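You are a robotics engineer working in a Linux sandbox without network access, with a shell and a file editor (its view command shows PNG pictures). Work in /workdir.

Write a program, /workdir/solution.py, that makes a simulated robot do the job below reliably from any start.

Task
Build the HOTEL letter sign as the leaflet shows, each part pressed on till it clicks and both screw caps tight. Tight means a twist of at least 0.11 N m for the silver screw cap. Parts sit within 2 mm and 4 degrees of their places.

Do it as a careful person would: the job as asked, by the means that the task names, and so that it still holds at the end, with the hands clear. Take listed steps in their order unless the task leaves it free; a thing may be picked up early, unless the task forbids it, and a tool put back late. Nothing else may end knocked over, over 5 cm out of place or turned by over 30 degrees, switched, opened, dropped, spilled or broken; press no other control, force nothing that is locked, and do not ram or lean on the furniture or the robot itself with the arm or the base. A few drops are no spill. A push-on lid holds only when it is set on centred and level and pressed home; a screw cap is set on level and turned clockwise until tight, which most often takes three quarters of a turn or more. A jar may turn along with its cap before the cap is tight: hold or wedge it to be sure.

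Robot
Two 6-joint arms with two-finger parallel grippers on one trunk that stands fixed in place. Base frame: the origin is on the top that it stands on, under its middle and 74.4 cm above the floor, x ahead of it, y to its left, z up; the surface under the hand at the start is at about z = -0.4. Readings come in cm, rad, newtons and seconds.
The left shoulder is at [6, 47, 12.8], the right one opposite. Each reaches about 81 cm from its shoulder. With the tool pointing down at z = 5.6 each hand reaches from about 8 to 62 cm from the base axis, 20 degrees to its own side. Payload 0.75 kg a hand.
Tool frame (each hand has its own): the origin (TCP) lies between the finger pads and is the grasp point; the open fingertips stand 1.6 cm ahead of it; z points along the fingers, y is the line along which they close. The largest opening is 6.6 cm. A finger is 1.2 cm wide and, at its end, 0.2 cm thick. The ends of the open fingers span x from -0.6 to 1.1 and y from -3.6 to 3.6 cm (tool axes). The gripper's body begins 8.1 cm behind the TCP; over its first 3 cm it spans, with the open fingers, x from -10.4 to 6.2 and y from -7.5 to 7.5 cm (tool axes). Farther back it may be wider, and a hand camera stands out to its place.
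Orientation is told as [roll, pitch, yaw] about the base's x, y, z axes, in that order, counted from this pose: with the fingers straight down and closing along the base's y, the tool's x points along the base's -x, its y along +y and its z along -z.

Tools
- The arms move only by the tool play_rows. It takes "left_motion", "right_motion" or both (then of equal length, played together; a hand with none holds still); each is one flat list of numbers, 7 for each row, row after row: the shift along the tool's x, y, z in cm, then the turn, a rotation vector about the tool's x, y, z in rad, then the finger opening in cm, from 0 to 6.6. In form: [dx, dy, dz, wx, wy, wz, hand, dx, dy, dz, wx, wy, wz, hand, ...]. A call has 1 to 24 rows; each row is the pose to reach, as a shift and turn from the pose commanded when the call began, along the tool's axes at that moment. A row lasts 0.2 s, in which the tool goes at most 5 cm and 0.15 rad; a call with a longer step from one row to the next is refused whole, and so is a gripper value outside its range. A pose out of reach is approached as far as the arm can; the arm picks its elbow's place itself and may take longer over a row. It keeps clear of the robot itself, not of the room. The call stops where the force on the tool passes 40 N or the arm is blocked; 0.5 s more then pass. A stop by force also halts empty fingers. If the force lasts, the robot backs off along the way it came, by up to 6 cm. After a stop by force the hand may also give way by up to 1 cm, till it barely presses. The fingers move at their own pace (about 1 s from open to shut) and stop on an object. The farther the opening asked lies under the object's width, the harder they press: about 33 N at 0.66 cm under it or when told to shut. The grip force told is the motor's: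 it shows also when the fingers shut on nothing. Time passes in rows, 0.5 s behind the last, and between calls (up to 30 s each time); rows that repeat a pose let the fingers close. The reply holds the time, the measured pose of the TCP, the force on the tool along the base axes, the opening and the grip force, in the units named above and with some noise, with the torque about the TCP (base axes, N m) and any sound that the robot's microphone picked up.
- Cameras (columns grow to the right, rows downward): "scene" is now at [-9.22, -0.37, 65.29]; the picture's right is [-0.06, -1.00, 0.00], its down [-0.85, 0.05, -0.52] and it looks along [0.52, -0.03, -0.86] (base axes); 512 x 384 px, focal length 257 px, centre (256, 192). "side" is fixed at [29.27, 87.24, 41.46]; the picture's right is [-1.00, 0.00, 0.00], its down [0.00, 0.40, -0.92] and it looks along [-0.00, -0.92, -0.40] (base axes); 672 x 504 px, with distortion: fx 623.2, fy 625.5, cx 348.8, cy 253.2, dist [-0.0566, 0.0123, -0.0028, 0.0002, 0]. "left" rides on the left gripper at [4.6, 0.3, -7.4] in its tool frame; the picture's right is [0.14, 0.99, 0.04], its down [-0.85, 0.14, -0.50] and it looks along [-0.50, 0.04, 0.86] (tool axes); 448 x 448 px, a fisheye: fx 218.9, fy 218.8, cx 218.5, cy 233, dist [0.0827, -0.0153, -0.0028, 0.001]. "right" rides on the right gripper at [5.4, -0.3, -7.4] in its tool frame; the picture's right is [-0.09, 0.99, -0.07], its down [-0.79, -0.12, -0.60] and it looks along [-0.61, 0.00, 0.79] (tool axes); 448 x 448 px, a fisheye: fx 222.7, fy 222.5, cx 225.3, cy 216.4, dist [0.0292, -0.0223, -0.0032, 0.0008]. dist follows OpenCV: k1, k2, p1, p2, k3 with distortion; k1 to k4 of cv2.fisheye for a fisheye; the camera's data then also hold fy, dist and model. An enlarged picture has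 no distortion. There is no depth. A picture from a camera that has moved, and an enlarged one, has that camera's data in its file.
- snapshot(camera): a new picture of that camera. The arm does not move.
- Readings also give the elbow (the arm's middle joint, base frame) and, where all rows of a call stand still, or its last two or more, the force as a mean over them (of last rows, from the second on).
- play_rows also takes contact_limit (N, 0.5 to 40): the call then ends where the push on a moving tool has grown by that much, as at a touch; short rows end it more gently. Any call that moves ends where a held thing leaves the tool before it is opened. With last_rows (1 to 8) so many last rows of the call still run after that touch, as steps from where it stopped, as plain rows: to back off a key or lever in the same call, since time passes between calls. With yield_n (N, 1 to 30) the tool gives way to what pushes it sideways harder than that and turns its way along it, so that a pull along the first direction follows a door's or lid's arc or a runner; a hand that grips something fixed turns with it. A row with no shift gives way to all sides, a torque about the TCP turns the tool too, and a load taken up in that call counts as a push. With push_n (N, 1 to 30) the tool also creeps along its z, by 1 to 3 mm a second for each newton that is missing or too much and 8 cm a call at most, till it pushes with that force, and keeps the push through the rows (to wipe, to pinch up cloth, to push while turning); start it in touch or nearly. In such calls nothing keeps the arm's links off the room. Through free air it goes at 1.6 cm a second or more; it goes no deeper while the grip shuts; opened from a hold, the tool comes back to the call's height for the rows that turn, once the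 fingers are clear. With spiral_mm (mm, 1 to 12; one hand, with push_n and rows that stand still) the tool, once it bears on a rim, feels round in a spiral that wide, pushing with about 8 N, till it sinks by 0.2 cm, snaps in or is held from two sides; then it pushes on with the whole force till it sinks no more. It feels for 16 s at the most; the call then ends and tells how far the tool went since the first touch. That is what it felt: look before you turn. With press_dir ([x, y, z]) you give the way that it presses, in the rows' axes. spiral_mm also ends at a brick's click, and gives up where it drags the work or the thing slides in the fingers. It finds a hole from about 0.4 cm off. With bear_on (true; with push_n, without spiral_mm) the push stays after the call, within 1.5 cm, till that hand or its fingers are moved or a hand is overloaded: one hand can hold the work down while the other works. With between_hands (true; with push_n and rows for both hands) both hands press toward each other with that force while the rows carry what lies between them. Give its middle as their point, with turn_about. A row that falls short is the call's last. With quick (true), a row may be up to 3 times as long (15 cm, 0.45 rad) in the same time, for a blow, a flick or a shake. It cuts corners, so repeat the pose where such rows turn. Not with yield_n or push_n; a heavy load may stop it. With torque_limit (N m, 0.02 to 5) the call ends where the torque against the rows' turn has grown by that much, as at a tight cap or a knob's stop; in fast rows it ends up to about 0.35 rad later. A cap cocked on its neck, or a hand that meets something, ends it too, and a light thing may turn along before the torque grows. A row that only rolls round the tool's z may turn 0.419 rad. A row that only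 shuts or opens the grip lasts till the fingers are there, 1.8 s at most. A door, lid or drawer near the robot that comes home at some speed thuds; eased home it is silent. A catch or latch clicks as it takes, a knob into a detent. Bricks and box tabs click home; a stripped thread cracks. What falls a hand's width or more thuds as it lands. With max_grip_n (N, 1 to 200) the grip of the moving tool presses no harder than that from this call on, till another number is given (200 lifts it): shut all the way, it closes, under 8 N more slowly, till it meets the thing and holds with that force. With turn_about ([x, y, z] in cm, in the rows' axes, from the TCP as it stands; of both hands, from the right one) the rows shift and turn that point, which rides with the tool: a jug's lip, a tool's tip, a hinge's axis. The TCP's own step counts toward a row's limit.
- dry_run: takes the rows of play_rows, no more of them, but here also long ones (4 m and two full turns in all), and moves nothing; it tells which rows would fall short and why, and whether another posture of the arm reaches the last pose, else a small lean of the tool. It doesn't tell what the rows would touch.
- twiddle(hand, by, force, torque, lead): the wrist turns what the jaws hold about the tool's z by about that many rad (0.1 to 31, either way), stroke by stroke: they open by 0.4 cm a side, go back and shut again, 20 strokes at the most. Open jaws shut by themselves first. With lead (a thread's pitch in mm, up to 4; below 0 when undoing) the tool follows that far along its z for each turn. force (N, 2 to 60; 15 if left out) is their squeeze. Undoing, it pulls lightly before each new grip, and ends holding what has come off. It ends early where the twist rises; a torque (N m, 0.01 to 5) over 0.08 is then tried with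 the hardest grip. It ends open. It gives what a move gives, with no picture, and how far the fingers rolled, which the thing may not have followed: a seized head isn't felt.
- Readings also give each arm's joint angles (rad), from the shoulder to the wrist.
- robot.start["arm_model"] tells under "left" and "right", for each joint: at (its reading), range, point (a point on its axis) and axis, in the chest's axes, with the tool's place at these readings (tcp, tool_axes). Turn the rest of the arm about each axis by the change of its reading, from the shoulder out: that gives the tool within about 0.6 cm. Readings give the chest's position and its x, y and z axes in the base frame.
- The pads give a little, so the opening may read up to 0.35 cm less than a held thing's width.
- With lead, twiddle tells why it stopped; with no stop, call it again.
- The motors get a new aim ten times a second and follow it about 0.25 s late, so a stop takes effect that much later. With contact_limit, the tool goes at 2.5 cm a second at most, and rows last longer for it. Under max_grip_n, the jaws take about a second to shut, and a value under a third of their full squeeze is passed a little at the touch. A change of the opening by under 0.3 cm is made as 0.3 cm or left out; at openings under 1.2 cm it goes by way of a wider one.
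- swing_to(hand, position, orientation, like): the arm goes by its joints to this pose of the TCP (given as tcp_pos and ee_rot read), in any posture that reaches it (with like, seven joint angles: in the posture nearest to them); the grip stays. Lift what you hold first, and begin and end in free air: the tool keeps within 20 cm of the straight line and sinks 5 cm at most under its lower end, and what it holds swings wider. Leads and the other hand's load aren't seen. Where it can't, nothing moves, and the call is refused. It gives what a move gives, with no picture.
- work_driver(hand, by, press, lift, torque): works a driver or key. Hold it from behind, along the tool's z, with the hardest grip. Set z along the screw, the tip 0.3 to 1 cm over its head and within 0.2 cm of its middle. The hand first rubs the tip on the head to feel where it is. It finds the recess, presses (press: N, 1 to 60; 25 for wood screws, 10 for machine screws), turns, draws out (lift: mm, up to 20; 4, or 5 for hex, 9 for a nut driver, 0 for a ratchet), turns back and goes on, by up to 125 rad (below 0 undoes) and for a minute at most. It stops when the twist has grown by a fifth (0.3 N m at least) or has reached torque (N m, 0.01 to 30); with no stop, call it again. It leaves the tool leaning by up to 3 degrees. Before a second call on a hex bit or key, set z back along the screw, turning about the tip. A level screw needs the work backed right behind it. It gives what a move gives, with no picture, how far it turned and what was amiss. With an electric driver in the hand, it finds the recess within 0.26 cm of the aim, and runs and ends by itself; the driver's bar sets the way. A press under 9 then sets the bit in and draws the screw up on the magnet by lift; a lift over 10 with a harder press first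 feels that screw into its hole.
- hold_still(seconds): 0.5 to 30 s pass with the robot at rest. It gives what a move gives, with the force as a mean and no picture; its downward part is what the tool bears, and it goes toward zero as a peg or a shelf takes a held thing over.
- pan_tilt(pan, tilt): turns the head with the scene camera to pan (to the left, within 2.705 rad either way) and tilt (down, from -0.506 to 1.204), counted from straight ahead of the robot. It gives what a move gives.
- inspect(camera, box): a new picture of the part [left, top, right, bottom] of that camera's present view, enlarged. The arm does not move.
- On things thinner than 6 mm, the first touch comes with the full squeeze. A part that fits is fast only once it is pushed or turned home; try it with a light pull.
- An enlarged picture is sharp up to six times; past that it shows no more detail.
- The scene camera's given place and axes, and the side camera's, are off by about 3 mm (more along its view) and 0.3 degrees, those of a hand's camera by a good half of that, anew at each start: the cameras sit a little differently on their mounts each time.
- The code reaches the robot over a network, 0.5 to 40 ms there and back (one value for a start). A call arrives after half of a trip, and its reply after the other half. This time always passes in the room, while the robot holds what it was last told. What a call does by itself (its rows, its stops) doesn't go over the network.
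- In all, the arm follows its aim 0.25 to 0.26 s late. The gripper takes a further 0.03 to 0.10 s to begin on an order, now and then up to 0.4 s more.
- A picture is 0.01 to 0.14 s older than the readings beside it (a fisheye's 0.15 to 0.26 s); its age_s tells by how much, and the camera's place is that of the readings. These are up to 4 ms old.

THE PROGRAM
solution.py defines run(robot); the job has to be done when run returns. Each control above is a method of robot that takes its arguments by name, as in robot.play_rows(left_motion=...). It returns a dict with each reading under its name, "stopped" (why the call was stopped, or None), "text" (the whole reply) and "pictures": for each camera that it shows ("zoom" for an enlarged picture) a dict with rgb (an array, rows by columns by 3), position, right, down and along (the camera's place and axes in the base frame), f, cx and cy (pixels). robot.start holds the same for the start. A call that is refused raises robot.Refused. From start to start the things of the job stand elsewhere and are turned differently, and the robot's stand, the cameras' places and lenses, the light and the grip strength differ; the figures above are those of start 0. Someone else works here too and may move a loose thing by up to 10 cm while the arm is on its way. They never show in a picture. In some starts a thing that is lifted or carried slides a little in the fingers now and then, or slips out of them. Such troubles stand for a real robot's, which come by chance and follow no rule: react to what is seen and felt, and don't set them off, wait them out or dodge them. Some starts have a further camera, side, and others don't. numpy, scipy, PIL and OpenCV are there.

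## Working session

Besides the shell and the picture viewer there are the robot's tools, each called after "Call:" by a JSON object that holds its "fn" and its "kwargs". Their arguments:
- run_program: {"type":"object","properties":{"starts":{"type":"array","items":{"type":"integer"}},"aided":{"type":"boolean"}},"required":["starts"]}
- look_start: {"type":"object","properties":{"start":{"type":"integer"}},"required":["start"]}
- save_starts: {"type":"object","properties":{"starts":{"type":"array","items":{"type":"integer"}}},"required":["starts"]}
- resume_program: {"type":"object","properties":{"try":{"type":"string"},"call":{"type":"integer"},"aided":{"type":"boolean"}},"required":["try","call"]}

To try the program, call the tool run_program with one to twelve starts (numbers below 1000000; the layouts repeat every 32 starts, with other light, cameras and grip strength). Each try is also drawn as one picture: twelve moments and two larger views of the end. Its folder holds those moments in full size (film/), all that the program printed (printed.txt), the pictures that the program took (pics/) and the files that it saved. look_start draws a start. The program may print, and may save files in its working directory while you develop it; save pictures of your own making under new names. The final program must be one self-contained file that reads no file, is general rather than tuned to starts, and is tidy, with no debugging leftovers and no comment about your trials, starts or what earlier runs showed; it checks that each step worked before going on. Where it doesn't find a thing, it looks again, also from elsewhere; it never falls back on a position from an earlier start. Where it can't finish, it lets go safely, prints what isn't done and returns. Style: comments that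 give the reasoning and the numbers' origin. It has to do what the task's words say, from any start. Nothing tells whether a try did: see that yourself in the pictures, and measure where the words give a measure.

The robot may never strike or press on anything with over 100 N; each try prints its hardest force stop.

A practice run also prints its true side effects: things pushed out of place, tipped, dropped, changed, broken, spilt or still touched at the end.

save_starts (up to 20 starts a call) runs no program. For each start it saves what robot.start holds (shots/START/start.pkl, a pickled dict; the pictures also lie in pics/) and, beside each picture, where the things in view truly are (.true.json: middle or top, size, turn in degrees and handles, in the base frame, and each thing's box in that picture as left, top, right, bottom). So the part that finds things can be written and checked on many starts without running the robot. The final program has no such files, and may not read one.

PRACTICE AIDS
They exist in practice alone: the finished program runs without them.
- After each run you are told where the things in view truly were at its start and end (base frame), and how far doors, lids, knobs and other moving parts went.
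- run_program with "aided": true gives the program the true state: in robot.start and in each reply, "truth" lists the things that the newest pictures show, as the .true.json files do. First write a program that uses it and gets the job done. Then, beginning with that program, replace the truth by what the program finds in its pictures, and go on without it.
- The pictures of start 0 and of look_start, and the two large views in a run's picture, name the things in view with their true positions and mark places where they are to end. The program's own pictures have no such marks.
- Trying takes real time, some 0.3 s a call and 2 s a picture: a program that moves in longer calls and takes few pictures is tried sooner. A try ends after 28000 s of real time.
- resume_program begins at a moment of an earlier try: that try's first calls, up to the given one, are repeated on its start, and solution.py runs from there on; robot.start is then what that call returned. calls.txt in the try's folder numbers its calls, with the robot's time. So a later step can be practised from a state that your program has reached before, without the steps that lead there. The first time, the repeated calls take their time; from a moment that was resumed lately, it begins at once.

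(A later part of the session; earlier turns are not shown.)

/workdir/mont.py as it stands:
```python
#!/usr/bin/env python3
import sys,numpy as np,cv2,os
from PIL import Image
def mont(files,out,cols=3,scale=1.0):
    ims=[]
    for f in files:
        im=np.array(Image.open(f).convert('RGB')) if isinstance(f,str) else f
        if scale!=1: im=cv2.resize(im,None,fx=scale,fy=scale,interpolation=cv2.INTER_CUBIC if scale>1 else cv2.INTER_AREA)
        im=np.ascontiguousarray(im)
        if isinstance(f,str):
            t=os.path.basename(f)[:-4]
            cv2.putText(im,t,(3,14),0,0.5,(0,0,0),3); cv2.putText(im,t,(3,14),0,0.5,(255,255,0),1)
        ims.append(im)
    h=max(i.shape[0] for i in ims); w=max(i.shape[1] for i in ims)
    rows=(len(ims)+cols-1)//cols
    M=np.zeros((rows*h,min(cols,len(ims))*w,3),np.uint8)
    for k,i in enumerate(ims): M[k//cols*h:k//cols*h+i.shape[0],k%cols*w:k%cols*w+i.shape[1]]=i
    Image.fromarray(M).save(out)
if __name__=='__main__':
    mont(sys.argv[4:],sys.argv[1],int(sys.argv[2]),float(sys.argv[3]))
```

View /workdir/v/a.png

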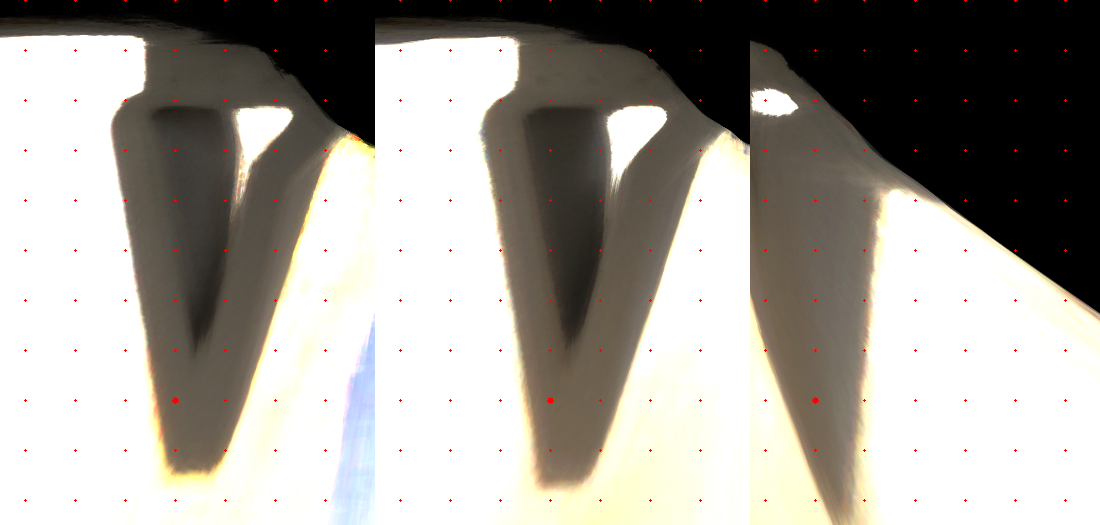

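```bash
cd /workdir && ls && wc src/* && cat dev.py
```

```text
cal.pkl
cal2.pkl
cal3.pkl
dev.py
mont.py
pics
runs
shots
solution.py
src
start0
stats.py
t1.py
t2.py
t3.py
t4.py
t5.py
t6.py
t7.py
t8.py
v
  122   501  4120 src/a_geom.py
  226  1363  9890 src/b_shapes.py
  148   971  7347 src/c_fit.py
   70   375  3043 src/d_chain.py
  566  3210 24400 total
import json,glob,pickle,numpy as np,cv2,os
from PIL import Image
from mont import mont
np.set_printoptions(precision=3,suppress=True,linewidth=170)
def pic(path):
    path=path[:-4] if path.endswith('.png') else path
    d=json.load(open(path+'.json'))
    for k in('position','right','down','along','dist'):
        if k in d: d[k]=np.array(d[k],float)
    d['rgb']=np.array(Image.open(path+'.png').convert('RGB')); d['path']=path; return d
def truth(start):
    T={}
    for f in sorted(glob.glob(f'/workdir/shots/{start}/pics/*.true.json')):
        for t in json.load(open(f))['things']: T[(t['name'],tuple(t['centre']))]=t
    return list(T.values())
def save(n,im): Image.fromarray(np.clip(im,0,255).astype(np.uint8)).save('/workdir/v/'+n+'.png')
def stitch(tiles):
    cx=max(t['cx'] for t in tiles); cy=max(t['cy'] for t in tiles)
    W=int(max(cx-t['cx'] for t in tiles))+512; H=int(max(cy-t['cy'] for t in tiles))+384
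    acc=np.zeros((H,W,4),np.float32)
    for t in tiles:
        M=np.float32([[1,0,cx-t['cx']],[0,1,cy-t['cy']]])
        acc+=cv2.warpAffine(np.dstack([t['rgb'],np.ones((384,512))]).astype(np.float32),M,(W,H))
    d=dict(tiles[0]); d.update(cx=cx,cy=cy,rgb=(acc[...,:3]/np.maximum(acc[...,3:],1e-6)).astype(np.uint8)); return d
def load(*names):
    return '\n'.join(open(f).read() for f in sorted(glob.glob('/workdir/src/*.py')) if not names or os.path.basename(f)[0] in names)
def draw(view,pts,k=2,im=None,col=(255,0,0)):
    if im is None: im=cv2.resize(view.rgb,None,fx=k,fy=k,interpolation=cv2.INTER_CUBIC).clip(0,255).astype('u1')
    for u in (view.project(pts)+.5)*k-.5:
        if 0<=u[0]<im.shape[1]-1 and 0<=u[1]<im.shape[0]-1: im[int(u[1]):int(u[1])+2,int(u[0]):int(u[0])+2]=col
    return im
```

```bash
cd /workdir && cat src/a_geom.py src/b_shapes.py
```

```text
import itertools

import cv2
import numpy as np

UP = np.array([0.0, 0.0, 1.0])


# --------------------------------------------------------------------------
# Poses (4 x 4 matrices; cm and rad throughout)
# --------------------------------------------------------------------------

def norm(v):
    return np.linalg.norm(v, axis=-1)


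def unit(v):
    v = np.asarray(v, float)
    return v / np.maximum(norm(v), 1e-9)[..., None]


def pose(shift=(0, 0, 0), turn=(0, 0, 0)):
    """The pose with that origin and that rotation vector (or matrix)."""
    T = np.eye(4)
    turn = np.asarray(turn, float)
    T[:3, :3] = turn if turn.ndim == 2 else cv2.Rodrigues(turn)[0]
    T[:3, 3] = shift
    return T


def flat(x, y, z, yaw):
    return pose((x, y, z), (0, 0, yaw))


def inv(T):
    return pose(-T[:3, :3].T @ T[:3, 3], T[:3, :3].T)


def apply(T, points):
    return np.asarray(points, float) @ T[:3, :3].T + T[:3, 3]


def turn_of(R):
    return cv2.Rodrigues(np.ascontiguousarray(R[:3, :3]))[0].ravel()


def yaw_of(T):
    return np.arctan2(T[1, 0], T[0, 0])


def tilt_of(T):
    return np.arccos(np.clip(T[2, 2], -1, 1))


def gap(A, B):
    """Shift and turn (in the outer frame's axes) that lead from A to B."""
    return np.r_[B[:3, 3] - A[:3, 3], turn_of(B[:3, :3] @ A[:3, :3].T)]


def moved(T, step):
    """The inverse of gap: moved(A, gap(A, B)) is B."""
    return pose(T[:3, 3] + step[:3], pose(turn=step[3:])[:3, :3] @ T[:3, :3])


def raised(T, height):
    return pose((0, 0, height)) @ T


def levelled(T):
    """T turned so that its axis nearest to the vertical is vertical."""
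    k = np.argmax(abs(T[2, :3]))
    axis = np.cross(T[:3, k] * np.sign(T[2, k]), UP)
    return moved(T, np.r_[0, 0, 0, unit(axis) * np.arcsin(norm(axis))])


# --------------------------------------------------------------------------
# Pictures
# --------------------------------------------------------------------------

class View:
    """A picture with its lens and its camera's pose T."""

    def __init__(self, picture):
        self.rgb = np.asarray(picture["rgb"], np.float32)
        axes = np.array([picture[k] for k in ("right", "down", "along")], float).T
        self.T = pose(picture["position"], turn_of(axes))
        self.f = np.array([picture["f"], picture.get("fy", picture["f"])])
        # The cameras count from a pixel's corner, OpenCV from its middle.
        self.centre = np.array([picture["cx"], picture["cy"]]) - 0.5
        self.fisheye = picture["dist"] if picture.get("model") == "fisheye" else None
        self.usable = np.ones(self.rgb.shape[:2], np.uint8)

    def _bent(self, angle):
        k, a = self.fisheye, angle * angle
        return angle * (1 + a * (k[0] + a * (k[1] + a * (k[2] + a * k[3]))))

    def project(self, points):
        c = (points - self.T[:3, 3]) @ self.T[:3, :3]
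        if self.fisheye is None:
            return c[..., :2] / np.maximum(c[..., 2:], 0.01) * self.f + self.centre
        r = np.maximum(norm(c[..., :2]), 1e-9)
        angle = np.minimum(np.arctan2(r, c[..., 2]), 1.6)
        return c[..., :2] * (self._bent(angle) / r)[..., None] * self.f + self.centre

    def on_level(self, pixels, z):
        """Where the rays of a pinhole picture meet the height z."""
        p = (np.asarray(pixels, float) - self.centre) / self.f
        rays = np.concatenate([p, np.ones_like(p[..., :1])], -1) @ self.T[:3, :3].T
        return self.T[:3, 3] + rays * ((z - self.T[2, 3]) / rays[..., 2])[..., None]

    def sample(self, pixels, image=None):
        """Colours (or the values of another image) at pixel positions."""
        image = self.rgb if image is None else image
        spots = np.asarray(pixels, np.float32).reshape(-1, 2)
        # cv2.remap takes no side longer than 32767.
        grid = np.resize(spots, (len(spots) // 512 + 1, 512, 2))
        values = cv2.remap(image, grid, None, cv2.INTER_LINEAR)
        values = values.reshape((-1,) + image.shape[2:])[:len(spots)]
        return values.reshape(np.shape(pixels)[:-1] + image.shape[2:])

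    def shows(self, pixels):
        return self.sample(pixels, self.usable) > 0


# --------------------------------------------------------------------------
# Shapes. The sizes are those of a kit of medium size, measured by fitting
# these outlines to close-up pictures. A kit is larger or smaller as a whole,
# by a factor that the program finds for itself.
# --------------------------------------------------------------------------

SIZE = dict(
    plate_x=23.5, plate_y=6.5, plate_z=1.1,        # half length, half width, thickness
    pitch=7.8, row_y=1.4, groove_y=-4.8,           # letter spacing; letter and bar lines
    play=0.03, slot_z=0.46, groove_z=0.46,         # the recesses' clearance and depths
    stud_x=21.75, stud_y=-4.6, stud_r=0.27, stud_z=0.86,
    letter_x=2.8, letter_y=4.0,                    # half width, half height
    stem=1.9, beam=1.7, e_beam=2.2,                # stroke widths; end of the E's middle beam
    o_outer=1.6, o_inner=0.35,                     # the O's corner radii
    block_z=2.2, face_z=1.0,
    peg_y=3.05, peg_r=0.3, peg_z=0.5,
    module_x=0.6, module_y=2.0, module_z=1.35,
    led_y=1.15, led_r=0.33, led_z=0.09, chip=0.23,
    bar_x=9.0, bar_y=0.6, bar_z=1.7, bevel=0.1,
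    cap_r=1.1, cap_z=1.5,
)
LETTERS = "HOTEL"
OUTER, INNER, SMOOTH, PRINTED = range(4)           # kinds of edges


def hull(bottom, top):
    """The six planes of the solid between two rectangles (x0, x1, y0, y1, z)."""
    a, b = np.array(bottom, float), np.array(top, float)
    lean = (b[:4] - a[:4]) / (b[4] - a[4])
    normals = unit([(-1, 0, lean[0]), (1, 0, -lean[1]), (0, -1, lean[2]), (0, 1, -lean[3]),
                    (0, 0, -1), (0, 0, 1)])
    through = [a[[0, 2, 4]], a[[1, 3, 4]]] * 2 + [a[[0, 2, 4]], b[[0, 2, 4]]]
    return np.c_[normals, -(normals * through).sum(1)]


def rectangle(x, y, hx, hy):
    return [(x - hx, y - hy), (x + hx, y - hy), (x + hx, y + hy), (x - hx, y + hy)]


def circle(x, y, r, n=16):
    return [(x + r * np.cos(a), y + r * np.sin(a)) for a in np.arange(n) * 2 * np.pi / n]


def rounded(hx, hy, r, n):
    return [(x + r * np.cos(a), y + r * np.sin(a))
            for k, (x, y) in enumerate(rectangle(0, 0, hx - r, hy - r))
            for a in (k + 2 + np.linspace(0, 1, n)) * np.pi / 2]


class Shape:
    """Points along a thing's edges (for pictures) and the solids that fill it."""

    def __init__(self, step, bevel=0.0):
        self.step, self.bevel = step, bevel
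        self.rows, self.hulls = [], []

    def edge(self, a, b, normals, spans, kind):
        """An edge between two faces, given by their normals and their extent from it."""
        a, b = np.array(a, float), np.array(b, float)
        n = max(1, round(norm(b - a) / self.step))
        for u in (np.arange(n) + 0.5) / n:
            self.rows.append(np.r_[a + u * (b - a), (b - a) / n, np.ravel(normals),
                                   np.ravel(spans), kind])

    def wall(self, outline, z0, z1, foot=OUTER):
        """An upright wall; the material lies to the left of the outline."""
        p = np.c_[outline, np.zeros(len(outline))]
        along = np.roll(p, -1, 0) - p
        out = unit(np.cross(along, UP))
        height = UP * (z1 - z0)
        for i, a in enumerate(p + UP * z0):
            b = a + along[i]
            self.edge(a + height, b + height, (UP, out[i]), (-out[i], -height), OUTER)
            if foot == OUTER:
                self.edge(a, b, (-UP, out[i]), (-out[i], height), OUTER)
            elif foot == INNER:
                self.edge(a, b, (UP, out[i]), (out[i], height), INNER)
            normals = (out[i - 1], out[i])
            if np.cross(*normals)[2] > 0:
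                if np.dot(*normals) > 0.5:
                    self.edge(a, a + height, normals, unit((-along[i - 1], along[i])), SMOOTH)
                else:
                    self.edge(a, a + height, normals, (-along[i - 1], along[i]), OUTER)

    def mark(self, outline, z):
        p = np.c_[outline, np.full(len(outline), z)]
        for a, b in zip(p, np.roll(p, -1, 0)):
            out = unit(np.cross(b - a, UP))
            self.edge(a, b, (UP, UP), (-out, out), PRINTED)

    def box(self, x0, x1, y0, y1, z0, z1):
        self.hulls.append(hull((x0, x1, y0, y1, z0), (x0, x1, y0, y1, z1)))

    def done(self, scale=1.0):
        rows = np.reshape(self.rows, (-1, 19))
        self.points, self.tangents = rows[:, :3] * scale, rows[:, 3:6] * scale
        self.normals = rows[:, 6:12].reshape(-1, 2, 3)
        self.spans = rows[:, 12:18].reshape(-1, 2, 3) * scale
        self.kinds = rows[:, 18]
        self.hulls = np.reshape(self.hulls, (-1, 6, 4)) * [1, 1, 1, scale]
        self.half = abs(self.points).max(0, initial=0)
        return self

    def distance(self, points):
        """A lower bound of the points' distance from the solid, negative inside."""
        if not len(self.hulls):
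            return np.full(np.shape(points)[:-1], np.inf)
        d = points @ self.hulls[..., :3].reshape(-1, 3).T + self.hulls[..., 3].ravel()
        return d.reshape(d.shape[:-1] + self.hulls.shape[:2]).max(-1).min(-1)


def letter_strokes(letter):
    """A letter's outlines, the rectangles that cover it, and its pegs' places."""
    x, y, stem, beam = (SIZE[k] for k in ("letter_x", "letter_y", "stem", "beam"))
    a, b, c, t, e = x - stem, y - beam, beam / 2, stem / 2, SIZE["e_beam"]
    px, py = x - t, SIZE["peg_y"]
    left, right, top, bottom = (-x, -a, -y, y), (a, x, -y, y), (-x, x, b, y), (-x, x, -y, -b)
    if letter == "H":
        return ([[(-x, -y), (-a, -y), (-a, -c), (a, -c), (a, -y), (x, -y), (x, y), (a, y),
                  (a, c), (-a, c), (-a, y), (-x, y)]],
                [left, right, (-x, x, -c, c)], [(-px, py), (px, -py)])
    if letter == "O":
        cut = SIZE["o_outer"] / 2
        return ([rounded(x, y, SIZE["o_outer"], 7), rounded(a, b, SIZE["o_inner"], 3)[::-1]],
                [(-x, -a, cut - y, y - cut), (a, x, cut - y, y - cut),
                 (cut - x, x - cut, b, y), (cut - x, x - cut, -y, -b)], [(0, y - c), (0, c - y)])
    if letter == "T":
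        return ([[(-t, -y), (t, -y), (t, b), (x, b), (x, y), (-x, y), (-x, b), (-t, b)]],
                [(-t, t, -y, y), top], [(0, py), (0, -py)])
    if letter == "E":
        return ([[(-x, -y), (x, -y), (x, -b), (-a, -b), (-a, -c), (e, -c), (e, c), (-a, c),
                  (-a, b), (x, b), (x, y), (-x, y)]],
                [left, top, bottom, (-x, e, -c, c)], [(-px, py), (-px, -py)])
    return ([[(-x, -y), (x, -y), (x, -b), (-a, -b), (-a, y), (-x, y)]],
            [left, bottom], [(-px, py), (px, c - y)])


def letter_shape(letter, kind):
    shape, z = Shape(0.2), SIZE[kind + "_z"] / 2
    outlines, strokes, pegs = letter_strokes(letter)
    for outline in outlines:
        shape.wall(outline, -z, z)
    for stroke in strokes:
        shape.box(*stroke, -z, z)
    r = SIZE["peg_r"]
    for x, y in pegs if kind == "block" else ():
        shape.box(x - r, x + r, y - r, y + r, z, z + SIZE["peg_z"])
    return shape


def brick_shape(kind):
    x, y, z = SIZE[kind + "_x"], SIZE[kind + "_y"], SIZE[kind + "_z"] / 2
    shape = Shape(0.12 if kind == "module" else 0.2, SIZE["bevel"])
    shape.wall(rectangle(0, 0, x, y), -z, z)
    shape.box(-x, x, -y, y, -z, z)
    if kind == "module":
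        shape.mark(rectangle(0, 0, SIZE["chip"], SIZE["chip"]), z)
        for side in (-1, 1):
            shape.mark(circle(0, side * SIZE["led_y"], SIZE["led_r"]), z + SIZE["led_z"] / 2)
    return shape


def cap_shape():
    shape, r, z = Shape(0.12), SIZE["cap_r"], SIZE["cap_z"] / 2
    shape.wall(circle(0, 0, r, 48), -z, z)
    for a in np.radians((15, 35, 55, 75)):
        shape.box(-r * np.cos(a), r * np.cos(a), -r * np.sin(a), r * np.sin(a), -z, z)
    return shape


def slot_x(i):
    """A module sits under its letter's left stem, or under the T's only one."""
    stem = 0 if LETTERS[i] == "T" else SIZE["stem"] / 2 - SIZE["letter_x"]
    return (i - 2) * SIZE["pitch"] + stem


def plate_shape():
    """The plate: origin in the middle of its top, x as one reads, y up the letters."""
    s, shape = SIZE, Shape(0.2)
    x, y, z = s["plate_x"], s["plate_y"], s["plate_z"]
    shape.wall(rectangle(0, 0, x, y), -z, 0)
    slots = [rectangle(slot_x(i), s["row_y"], s["module_x"] + s["play"], s["module_y"] + s["play"])
             for i in range(5)]
    groove = [rectangle(0, s["groove_y"], s["bar_x"] + s["play"], s["bar_y"] + s["play"])]
    y0 = -y
    for recesses, depth in ((groove, s["groove_z"]), (slots, s["slot_z"])):
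        x0, low, high = -x, recesses[0][0][1], recesses[0][2][1]
        shape.box(-x, x, y0, low, -z, 0)
        for recess in recesses:
            shape.wall(recess[::-1], -depth, 0, foot=INNER)
            shape.box(x0, recess[0][0], low, high, -z, 0)
            x0 = recess[1][0]
        shape.box(x0, x, low, high, -z, 0)
        y0 = high
    shape.box(-x, x, y0, y, -z, 0)
    for side in (-1, 1):
        x, y, r = side * s["stud_x"], s["stud_y"], s["stud_r"]
        shape.wall(circle(x, y, r, 12), 0, s["stud_z"])
        shape.box(x - r * 0.7, x + r * 0.7, y - r * 0.7, y + r * 0.7, 0, s["stud_z"])
    return shape


def kit_shapes(scale):
    shapes = {("plate", ""): plate_shape(), ("module", ""): brick_shape("module"),
              ("bar", ""): brick_shape("bar"), ("cap", ""): cap_shape()}
    for kind, letter in itertools.product(("block", "face"), LETTERS):
        shapes[kind, letter] = letter_shape(letter, kind)
    return {key: shape.done(scale) for key, shape in shapes.items()}


class Body:
    """A shape at a pose."""

    def __init__(self, shape, T, kind="", letter=""):
        self.shape, self.T, self.kind, self.letter = shape, T, kind, letter

    def at(self, T):
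        return Body(self.shape, T, self.kind, self.letter)

    def points(self):
        return apply(self.T, self.shape.points)

    def distance(self, points):
        return self.shape.distance(apply(inv(self.T), points))
```

```bash
cd /workdir && cat src/c_fit.py src/d_chain.py; cat t4.py t7.py; cat solution.py
```

```text
# --------------------------------------------------------------------------
# Fitting shapes to the edges in pictures
# --------------------------------------------------------------------------

def hidden(eye, points, bodies):
    """Which points have one of the bodies between them and the eye."""
    out = np.zeros(len(points), bool)
    for body in bodies:
        if not len(body.shape.hulls):
            continue
        start = apply(inv(body.T), eye)
        rays = (points - eye) @ body.T[:3, :3]
        near = np.flatnonzero(norm(np.cross(unit(rays), start)) < norm(body.shape.half) + 0.5)
        # The rays end 0.5 mm early, so that a face doesn't hide its own edge.
        rays = rays[near] - 0.05 * unit(rays[near])
        planes = body.shape.hulls
        height = planes[..., :3] @ start + planes[..., 3]
        rate = np.einsum("ni,kji->nkj", rays, planes[..., :3]) + 1e-12
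        crossing = -height / rate
        enter = np.where(rate < 0, crossing, 0).max(-1)
        leave = np.where(rate > 0, crossing, 1).min(-1)
        out[near] |= (enter < leave).any(-1)
    return out


def visible_edges(view, bodies, others=(), spacing=3.0):
    """Points and tangents of the bodies' edges that the view can show."""
    eye, points, tangents = view.T[:3, 3], [], []
    for body in bodies:
        shape, R = body.shape, body.T[:3, :3]
        p, t, normals = body.points(), shape.tangents @ R.T, shape.normals @ R.T
        sight = unit(eye - p)
        front = np.einsum("nfi,ni->nf", normals, sight) > 0
        outline, crease = front[:, 0] != front[:, 1], front.all(1)
        keep = np.select([shape.kinds == OUTER, shape.kinds == SMOOTH],
                         [outline | crease, outline], crease)
        pixels = view.project(p)
        along = view.project(p + t) - pixels
        # Thin the points to the spacing (golden-ratio steps spread them evenly).
        keep &= np.arange(len(p)) * 0.618034 % 1 < norm(along) / spacing
        keep &= view.shows(pixels)
        # The two edges of a face that looks 1 to 3 px wide blur into one
        # between them, so neither is used.
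        across = (view.project(p[:, None] + 0.1 * shape.spans @ R.T) - pixels[:, None]) * 10
        width = abs(np.einsum("nfi,ni->nf", across, unit(along)[:, ::-1] * [1, -1]))
        keep &= ~(front & (width > 1) & (width < 3)).any(1) | (shape.kinds >= SMOOTH)
        if shape.bevel:
            corner = normals.sum(1) * (shape.kinds == OUTER)[:, None]
            side = unit(np.cross(t, sight))
            side *= np.sign((side * corner).sum(1))[:, None]
            p = p + shape.bevel * (np.where(outline[:, None], side, unit(corner)) - corner)
        points.append(p[keep])
        tangents.append(unit(t[keep]))
    points, tangents = np.vstack(points), np.vstack(tangents)
    seen = ~hidden(eye, points, list(bodies) + list(others))
    return points[seen], tangents[seen]


def in_picture(view, points, tangents):
    pixels = view.project(points)
    return pixels, unit(view.project(points + 0.01 * tangents) - pixels)


def nearest_edges(view, pixels, along, reach):
    """For each point, the offset (px) to the likeliest edge across it, and its strength."""
    across = along[:, ::-1] * [1, -1]
    offsets = np.arange(-reach - 2, reach + 2.1, 0.5)
    spots = (pixels[:, None, None] + offsets[:, None, None] * across[:, None, None]
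             + np.array([-1.5, 0, 1.5])[:, None] * along[:, None, None])
    profile = view.sample(spots).mean(2)
    slope = norm(profile[:, 4:] + profile[:, 3:-1] - profile[:, 1:-3] - profile[:, :-4]) / 3
    before, here, after = slope[:, :-2], slope[:, 1:-1], slope[:, 2:]
    place = offsets[3:-3] + 0.25 * (before - after) / np.minimum(before + after - 2 * here, -1e-6)
    # Edges count by their contrast, so that shade doesn't weaken them.
    contrast = here / (profile.mean((1, 2))[:, None] + 30)
    strength = contrast ** 2 / (contrast ** 2 + 0.06 ** 2) * (here >= before) * (here > after)
    best = (strength * contrast ** 0.3 * np.exp(-(place / reach) ** 2)).argmax(1)
    rows = np.arange(len(best))
    return np.clip(place[rows, best], -reach - 1, reach + 1), strength[rows, best]


class Fit:
    """A pose, its standard errors, and the share and number of edge points that agree."""

    def __init__(self, T, information, score, count):
        self.T, self.score, self.count = T, score, count
        self.information = information
        self.error = np.sqrt(np.diag(np.linalg.inv(information + 1e-6 * np.eye(6))))


def refine(sights, T, prior, stiffness, reaches=(5, 4, 3, 2, 2, 2)):
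    """Moves the pose T until its edges lie on those in the pictures.

    sights: (view, points, tangents), the edges given in T's own frame.
    stiffness: the inverse covariance of gap(prior, T).
    """
    for reach in reaches:
        information, pull, agreement = np.zeros((6, 6)), np.zeros(6), [np.zeros(0)]
        for view, points, tangents in sights:
            if not len(points):
                continue
            p = apply(T, points)
            pixels, along = in_picture(view, p, tangents @ T[:3, :3].T)
            offset, strength = nearest_edges(view, pixels, along, reach)
            strength = strength * view.shows(pixels)
            shifts = (view.project(p[:, None] + 0.01 * np.eye(3)) - pixels[:, None]) * 100
            rate = np.einsum("nki,ni->nk", shifts, along[:, ::-1] * [1, -1])
            rate = np.c_[rate, np.cross(p - T[:3, 3], rate)]
            # A point is taken as good to 1 px: neighbours share most of their error.
            weight = strength / (1 + (offset / (0.55 * reach)) ** 2) ** 2
            information += rate.T @ (rate * weight[:, None])
            pull += rate.T @ (weight * offset)
            agreement.append(np.minimum(1, 1.5 * strength) * np.exp(-(offset / 1.3) ** 4))
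        step = np.linalg.solve(information + stiffness, pull + stiffness @ gap(T, prior))
        T = moved(T, step)
    agreement = np.concatenate(agreement)
    return Fit(T, information, agreement.sum() / max(len(agreement), 1), agreement.sum())


def edge_field(rgb, blur):
    """Edge directions as doubled-angle vectors, which cancel out in clutter."""
    smooth = cv2.GaussianBlur(rgb, (0, 0), 0.8)
    gx, gy = (cv2.Sobel(smooth, cv2.CV_32F, k, 1 - k, scale=0.125) for k in (1, 0))
    xx, yy, xy = (gx * gx).sum(2), (gy * gy).sum(2), (gx * gy).sum(2)
    floor = (0.05 * (smooth.mean(2) + 30)) ** 2
    field = np.dstack([yy - xx, -2 * xy]) / (xx + yy + floor)[..., None]
    return cv2.GaussianBlur(field, (0, 0), blur)


def doubled(along):
    x, y = along[..., 0], along[..., 1]
    return np.stack([x * x - y * y, 2 * x * y], -1)


def slide(view, field, T, points, tangents, reach):
    """The best sideways shift of the edges within reach (px), and its score."""
    pixels, along = in_picture(view, apply(T, points), tangents @ T[:3, :3].T)
    steps = np.arange(-(reach // 2), reach // 2 + 1) * 2.0
    shifts = np.stack(np.meshgrid(steps, steps), -1).reshape(-1, 2)
    scores = (view.sample(pixels + shifts[:, None], field) * doubled(along)).sum(2).mean(1)
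    return shifts[scores.argmax()], scores.max()


def loose(shift, turn):
    """A stiffness from standard deviations (one number, or one for each axis)."""
    return np.diag(1 / np.r_[np.broadcast_to(shift, 3), np.broadcast_to(turn, 3)] ** 2)


# --------------------------------------------------------------------------
# The arms
# --------------------------------------------------------------------------

DOWN = np.diag([-1.0, 1.0, -1.0])                  # the tool's axes at roll = pitch = yaw = 0


def spun(axis, angle):
    c, s = np.cos(angle), np.sin(angle)
    if axis == "x":
        return np.array([[1, 0, 0], [0, c, -s], [0, s, c]])
    if axis == "y":
        return np.array([[c, 0, s], [0, 1, 0], [-s, 0, c]])
    return np.array([[c, -s, 0], [s, c, 0], [0, 0, 1]])


class Chain:
    """One arm's kinematics: waist, shoulder, elbow, forearm roll, wrist bend, wrist roll.

    With all angles at zero the arm points straight up, and the joints turn
    about z, y, y, z, y, z. Lengths and ranges come from the robot's model.
    """

    def __init__(self, model, chest):
        points = np.array(model["point"]) + chest
        tool = pose(np.array(model["tcp"]) + chest, turn_of(np.array(model["tool_axes"]).T))
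        self.shoulder = points[1]
        self.links = norm(np.diff([points[1], points[3], points[5], tool[:3, 3]], axis=0))
        real = [0, 1, 3, 4, 5, 6]                  # the model's third joint is a dummy
        q = self.angles(tool)
        signs = np.sign((self.frames(q)[1] * np.array(model["axis"])[real]).sum(1))
        room = np.array(model["range"])[real] - np.array(model["at"])[real, None]
        self.limits = np.sort(q[:, None] + signs[:, None] * room)

    def frames(self, q):
        """The tool's pose, and each joint's axis and place."""
        R, p, axes, places = np.eye(3), self.shoulder, [], []
        lengths = (0, self.links[0], self.links[1], 0, self.links[2], 0)
        for axis, angle, length in zip("zyyzyz", q, lengths):
            R = R @ spun(axis, angle)
            axes.append(R[:, "xyz".index(axis)])
            places.append(p)
            p = p + length * R[:, 2]
        return pose(p, R), np.array(axes), np.array(places)

    def tool(self, q):
        return self.frames(q)[0]

    def jacobian(self, q, point=None):
        T, axes, places = self.frames(q)
        return np.c_[np.cross(axes, (T[:3, 3] if point is None else point) - places), axes].T

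    def angles(self, T):
        upper, fore, hand = self.links
        w = T[:3, 3] - hand * T[:3, 2] - self.shoulder
        waist = np.arctan2(w[1], w[0])
        elbow = np.arccos(np.clip((w @ w - upper ** 2 - fore ** 2) / (2 * upper * fore), -1, 1))
        shoulder = (np.arctan2(np.hypot(w[0], w[1]), w[2])
                    - np.arctan2(fore * np.sin(elbow), upper + fore * np.cos(elbow)))
        R = (spun("z", waist) @ spun("y", shoulder + elbow)).T @ T[:3, :3]
        return np.array([waist, shoulder, elbow, np.arctan2(R[1, 2], R[0, 2]),
                         np.arccos(np.clip(R[2, 2], -1, 1)), np.arctan2(R[2, 1], -R[2, 0])])


def read_pose(reply, hand):
    roll, pitch, yaw = reply[hand + "_ee_rot"]
    return pose(reply[hand + "_tcp_pos"],
                spun("z", yaw) @ spun("y", pitch) @ spun("x", roll) @ DOWN)
from dev import *
import time
exec(load(*'abc'))
def plate0(v,z,S):
    im=cv2.GaussianBlur(v.rgb,(0,0),1)
    m=((im[...,2]>im[...,0]*1.25)&(im[...,2]>im[...,1]*1.15)).astype('u1')
    c=max(cv2.findContours(m,cv2.RETR_EXTERNAL,cv2.CHAIN_APPROX_NONE)[0],key=cv2.contourArea)[:,0]
    (x,y),(w,h),a=cv2.minAreaRect(v.on_level(c,z)[:,:2].astype('f4'))
    a=np.radians(a if w>h else a+90)%np.pi-np.pi
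    b=Body(S['plate',''],flat(x,y,z,a),'plate')
    for r in ((8,6,5,4),(3,2,2,2)):
        p,t=visible_edges(v,[b]); f=refine([(v,apply(inv(b.T),p),t@b.T[:3,:3])],b.T,b.T,loose((5,5,.001),(.02,.02,1)),r); b.T=f.T
    return b,f
def locate(v,bodies,others=()):
    T0=v.T.copy(); field=edge_field(v.rgb,2)
    p,t=visible_edges(v,bodies,others,8); best=(-1,)
    E=pose(v.T[:3,3]); q=p-E[:3,3]
    for roll in np.arange(-.09,.1,.03):
        st=np.arange(-.13,.131,.013); W=np.array([(a,b,roll) for a in st for b in st])@v.T[:3,:3].T
        Rs=np.array([pose(turn=w)[:3,:3] for w in W])
        px,al=in_picture(v,q@Rs.transpose(0,2,1)+E[:3,3],t@Rs.transpose(0,2,1))
        sc=(v.sample(px,field)*doubled(al)).sum(2).mean(1)
        if sc.max()>best[0]: best=(sc.max(),W[sc.argmax()])
    v.T=moved(v.T,np.r_[0,0,0,-best[1]])
    for r in ((8,6,5,4),(3,3,2),(2,2)):
        p,t=visible_edges(v,bodies,others); E=pose(v.T[:3,3])
        f=refine([(v,p-E[:3,3],t)],E,E,loose(1,.1),r); v.T=E@inv(f.T)@v.T
    return f
def world(run,s):
    v=View(stitch([pic(f) for f in sorted(glob.glob(f'runs/{run}_start{s}/pics/*zoom.png'))[:8]]))
    T=truth(s); bar=[t for t in T if 'bar' in t['name']][0]; k=bar['size'][0]/18
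    S=kit_shapes(k); z=bar['foot_top_z'][0]+1.1*k
    pl,f=plate0(v,z,S)
    p,t=visible_edges(v,[pl]); f=refine([(v,apply(inv(pl.T),p),t@pl.T[:3,:3])],pl.T,pl.T,loose(5,(.02,.02,1))); pl.T=f.T
    print(s,'plate',pl.T[:3,3],z,pl.T[:2,2],f.score,f.error)
    B=[pl]
    for t in T:
        w=t['name'].split(); kind=w[-1]; L=w[2].upper() if len(w)==4 else ''
        if t['tilt']: continue
        c=np.array(t['centre'])-[0,0,0.23 if kind=='block' else 0]+[0,0,pl.T[2,3]-z]
        B.append(Body(S[kind,L],flat(*c,np.radians(t['yaw'])),kind,L))
    field=edge_field(v.rgb,1.5)
    for b in B[1:]:
        p,t=visible_edges(v,[b]); sh,_=slide(v,field,np.eye(4),p,t,20)
        b.T[:3,3]=v.on_level(v.project(b.T[:3,3])+sh,b.T[2,3])
        p,t=visible_edges(v,[b],B); f=refine([(v,apply(inv(b.T),p),t@b.T[:3,:3])],b.T,b.T,loose((1,1,.01),(.003,.003,1))); b.T=f.T; b.score=f.score
    print([round(b.score,2) for b in B[1:]])
    return v,B,k
def handview(f):
    h=View(pic(f))
    h.usable=cv2.erode((cv2.GaussianBlur(h.rgb.max(2),(0,0),1.5)>45).astype('u1'),np.ones((5,5))) | cv2.morphologyEx((h.rgb.max(2)>50).astype('u1'),cv2.MORPH_CLOSE,np.ones((1,1)))*0
    dark=cv2.morphologyEx((cv2.GaussianBlur(h.rgb.max(2),(0,0),1)<55).astype('u1'),cv2.MORPH_OPEN,np.ones((9,9)))
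    h.usable=1-cv2.dilate(dark,np.ones((9,9)))
    return h
if __name__=='__main__':
    ims=[]; D={}
    for s in (0,5,8,24):
        v,B,k=world('005',s); out=[]
        for fn in sorted(glob.glob(f'runs/005_start{s}/pics/*t.png'))[2:]:
            h=handview(fn); T0=h.T.copy(); t0=time.time(); f=locate(h,B)
            out.append((fn,T0,h.T,f.score,f.error))
            if len(out)%12==1: print(fn[-14:],gap(T0,h.T),round(f.score,2),int(f.count),round(time.time()-t0,2))
            if len(out)==9: ims.append(draw(h,visible_edges(h,B)[0],1.7))
        D[s]=dict(k=k,scene=v.T,bodies=[(b.kind,b.letter,b.T) for b in B],views=out)
    pickle.dump(D,open('cal.pkl','wb')); mont(ims,'v/a.png',2)
from dev import *
exec(load(*'abcd'))
D=pickle.load(open('cal3.pkl','rb')); D2=pickle.load(open('cal2.pkl','rb'))
np.set_printoptions(precision=1)
for (s,h),(Q,DQ,TAU,M,TT,RR) in D.items():
    st=pickle.load(open(f'shots/{s}/start.pkl','rb')); ch=Chain(st['arm_model'][h],np.array(st['chest position']))
    A=[];Y=[]; prev=Q[0]; sg=np.zeros(6)
    for q,T,tau in zip(Q,TT,TAU):
        R=ch.tool(q); J=ch.jacobian(q); p=R[:3,3]
        sg=np.clip(sg+(q-prev)/.003,-1,1); prev=q
        g=-ch.jacobian(q,p-12*R[:3,2])[2]/40
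        Z=np.zeros((3,3))
        A.append(np.c_[J,np.r_[np.eye(3),Z],np.r_[R[:3,:3],Z],np.r_[np.cross(R[:3,:3].T,-R[:3,:3]@M[:3,3]).T,R[:3,:3]],np.r_[p-D2[s]['scene'][:3,3],0,0,0],J*g,J*sg, np.r_[np.cross(np.eye(3)[:2],p-ch.shoulder).T,np.eye(3)[:,:2]]])
        Y.append(gap(R,T@inv(M)))
    A=np.array(A);Y=np.array(Y); w=1/np.array([.05]*3+[.002]*3)
    for name,gs,bs in(('full',.02,.005),('nobl',.02,1e-6)):
        sd=np.r_[[.04]*6,[.5]*3,[.2]*3,[.003]*3,.01,[gs]*6,[bs]*6,[.003]*2]
        B=(A*w[:,None]).reshape(-1,len(sd)); x=np.linalg.solve(B.T@B+np.diag(sd**-2.),B.T@(Y*w).ravel())
        print(s,h,name,'res',(Y-A@x).std(0)*[10,10,10,1e3,1e3,1e3])
        if name=='full': print('   q',x[:6]*1e3,'base',x[6:9]*10,x[28:]*1e3,'mnt',x[9:12]*10,x[12:15]*1e3,'sc',round(x[15]*1e3,1),'\n   g',x[16:22]*1e3,'bl',x[22:28]*1e3)
import numpy as np, time, pickle
from scipy.spatial.transform import Rotation as Ro
def run(robot):
    log=[]; t0=time.time()
    def call(n,**k):
        t=time.time(); r=getattr(robot,n)(**k)
        q={a:b for a,b in r.items() if a not in('pictures',)}
        q['pictures']={c:{a:b for a,b in p.items() if a!='rgb'} for c,p in r.get('pictures',{}).items()}
        log.append((n,k,q,time.time()-t)); return r
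    call('swing_to',hand='right',position=[25,-47,26],orientation=[0,0,0])
    call('swing_to',hand='left',position=[25,47,26],orientation=[0,0,0])
    call('pan_tilt',pan=0,tilt=1.0)
    p=call('snapshot',camera='scene')['pictures']['scene']
    R=np.array([p['right'],p['down'],p['along']])
    def px(P):
        c=(np.array(P,float)-p['position'])@R.T; return c[:,:2]/c[:,2:]*p['f']+[p['cx'],p['cy']]
    z=min(6,1150/p['f']); w,h=512/z,384/z
    u=px([[62,56,3],[62,-52,3],[8,36,0],[8,-36,0],[25,50,0],[25,-50,0]])
    lo,hi=u.min(0),u.max(0)
    nx,ny=int(np.ceil((hi[0]-lo[0])/w)),int(np.ceil((hi[1]-lo[1])/h))
    for y in np.linspace(lo[1],hi[1]-h,ny):
        for x in np.linspace(lo[0],hi[0]-w,nx):
            call('inspect',camera='scene',box=[x,y,x+w,y+h])
    D=np.diag([-1.,1,-1]); rng=np.random.default_rng(1)
    for hand,s in(('left',1),('right',-1)):
        call('swing_to',hand=hand,position=[28,12*s,14],orientation=[0,0,0])
        st={'p':np.array([28,12*s,14.]),'R':D}
        def go(p,e,g=6.6,n=None):
            R=Ro.from_euler('xyz',e).as_matrix()@D
            d=st['R'].T@(np.array(p)-st['p']); w=Ro.from_matrix(st['R'].T@R).as_rotvec()
            n=n or min(22,int(max(np.linalg.norm(d)/3,np.linalg.norm(w)/.14))+2)
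            rows=[[*(d*min(1,(i+1)/n)),*(w*min(1,(i+1)/n)),g] for i in range(n+2)]
            r=call('play_rows',**{hand+'_motion':np.ravel(rows).tolist()})
            log[-1][2]['cmd']=(np.array(p),np.array(e))
            st['p'],st['R']=np.array(p,float),R
        yaw=0
        for i in range(22):
            yaw=np.clip(yaw+rng.uniform(-1.2,1.2),-2,1.7) if i>5 else 0
            tl=0.3 if i>14 else 0
            go([rng.uniform(22,36),s*rng.uniform(-10,18)-3,rng.uniform(8,15)],[rng.uniform(-tl,tl),rng.uniform(-tl,tl),yaw*s],[6.6,6.6,3,1.2,0,6.6][i] if i<6 else 6.6)
            call('snapshot',camera=hand)
        go([28,-3,10],[0,0,0]); call('snapshot',camera=hand); call('inspect',camera=hand,box=[130,80,330,280])
        for ax in range(3):
            p=np.array([28,-3,10.])
            for d in (.1,.1,.1,.1,.1,.1,-.1,-.1,-.1,-.1,-.1,-.1,-.1,-.1,-.1,-.1):
                p=p.copy(); p[ax]+=d*1.5; go(p,[0,0,0],n=1)
                if len(log)%4==0: call('snapshot',camera=hand)
        for i in range(3): call('hold_still',seconds=3)
        call('inspect',camera='side',box=[250,60,520,300])
        go([28,-3,10],[0,0,-1.57*s]);call('inspect',camera='side',box=[250,60,520,300])
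        call('swing_to',hand=hand,position=[25,47*s,26],orientation=[0,0,0])
    pickle.dump(log,open('log.pkl','wb'))
    print(round(time.time()-t0))
```

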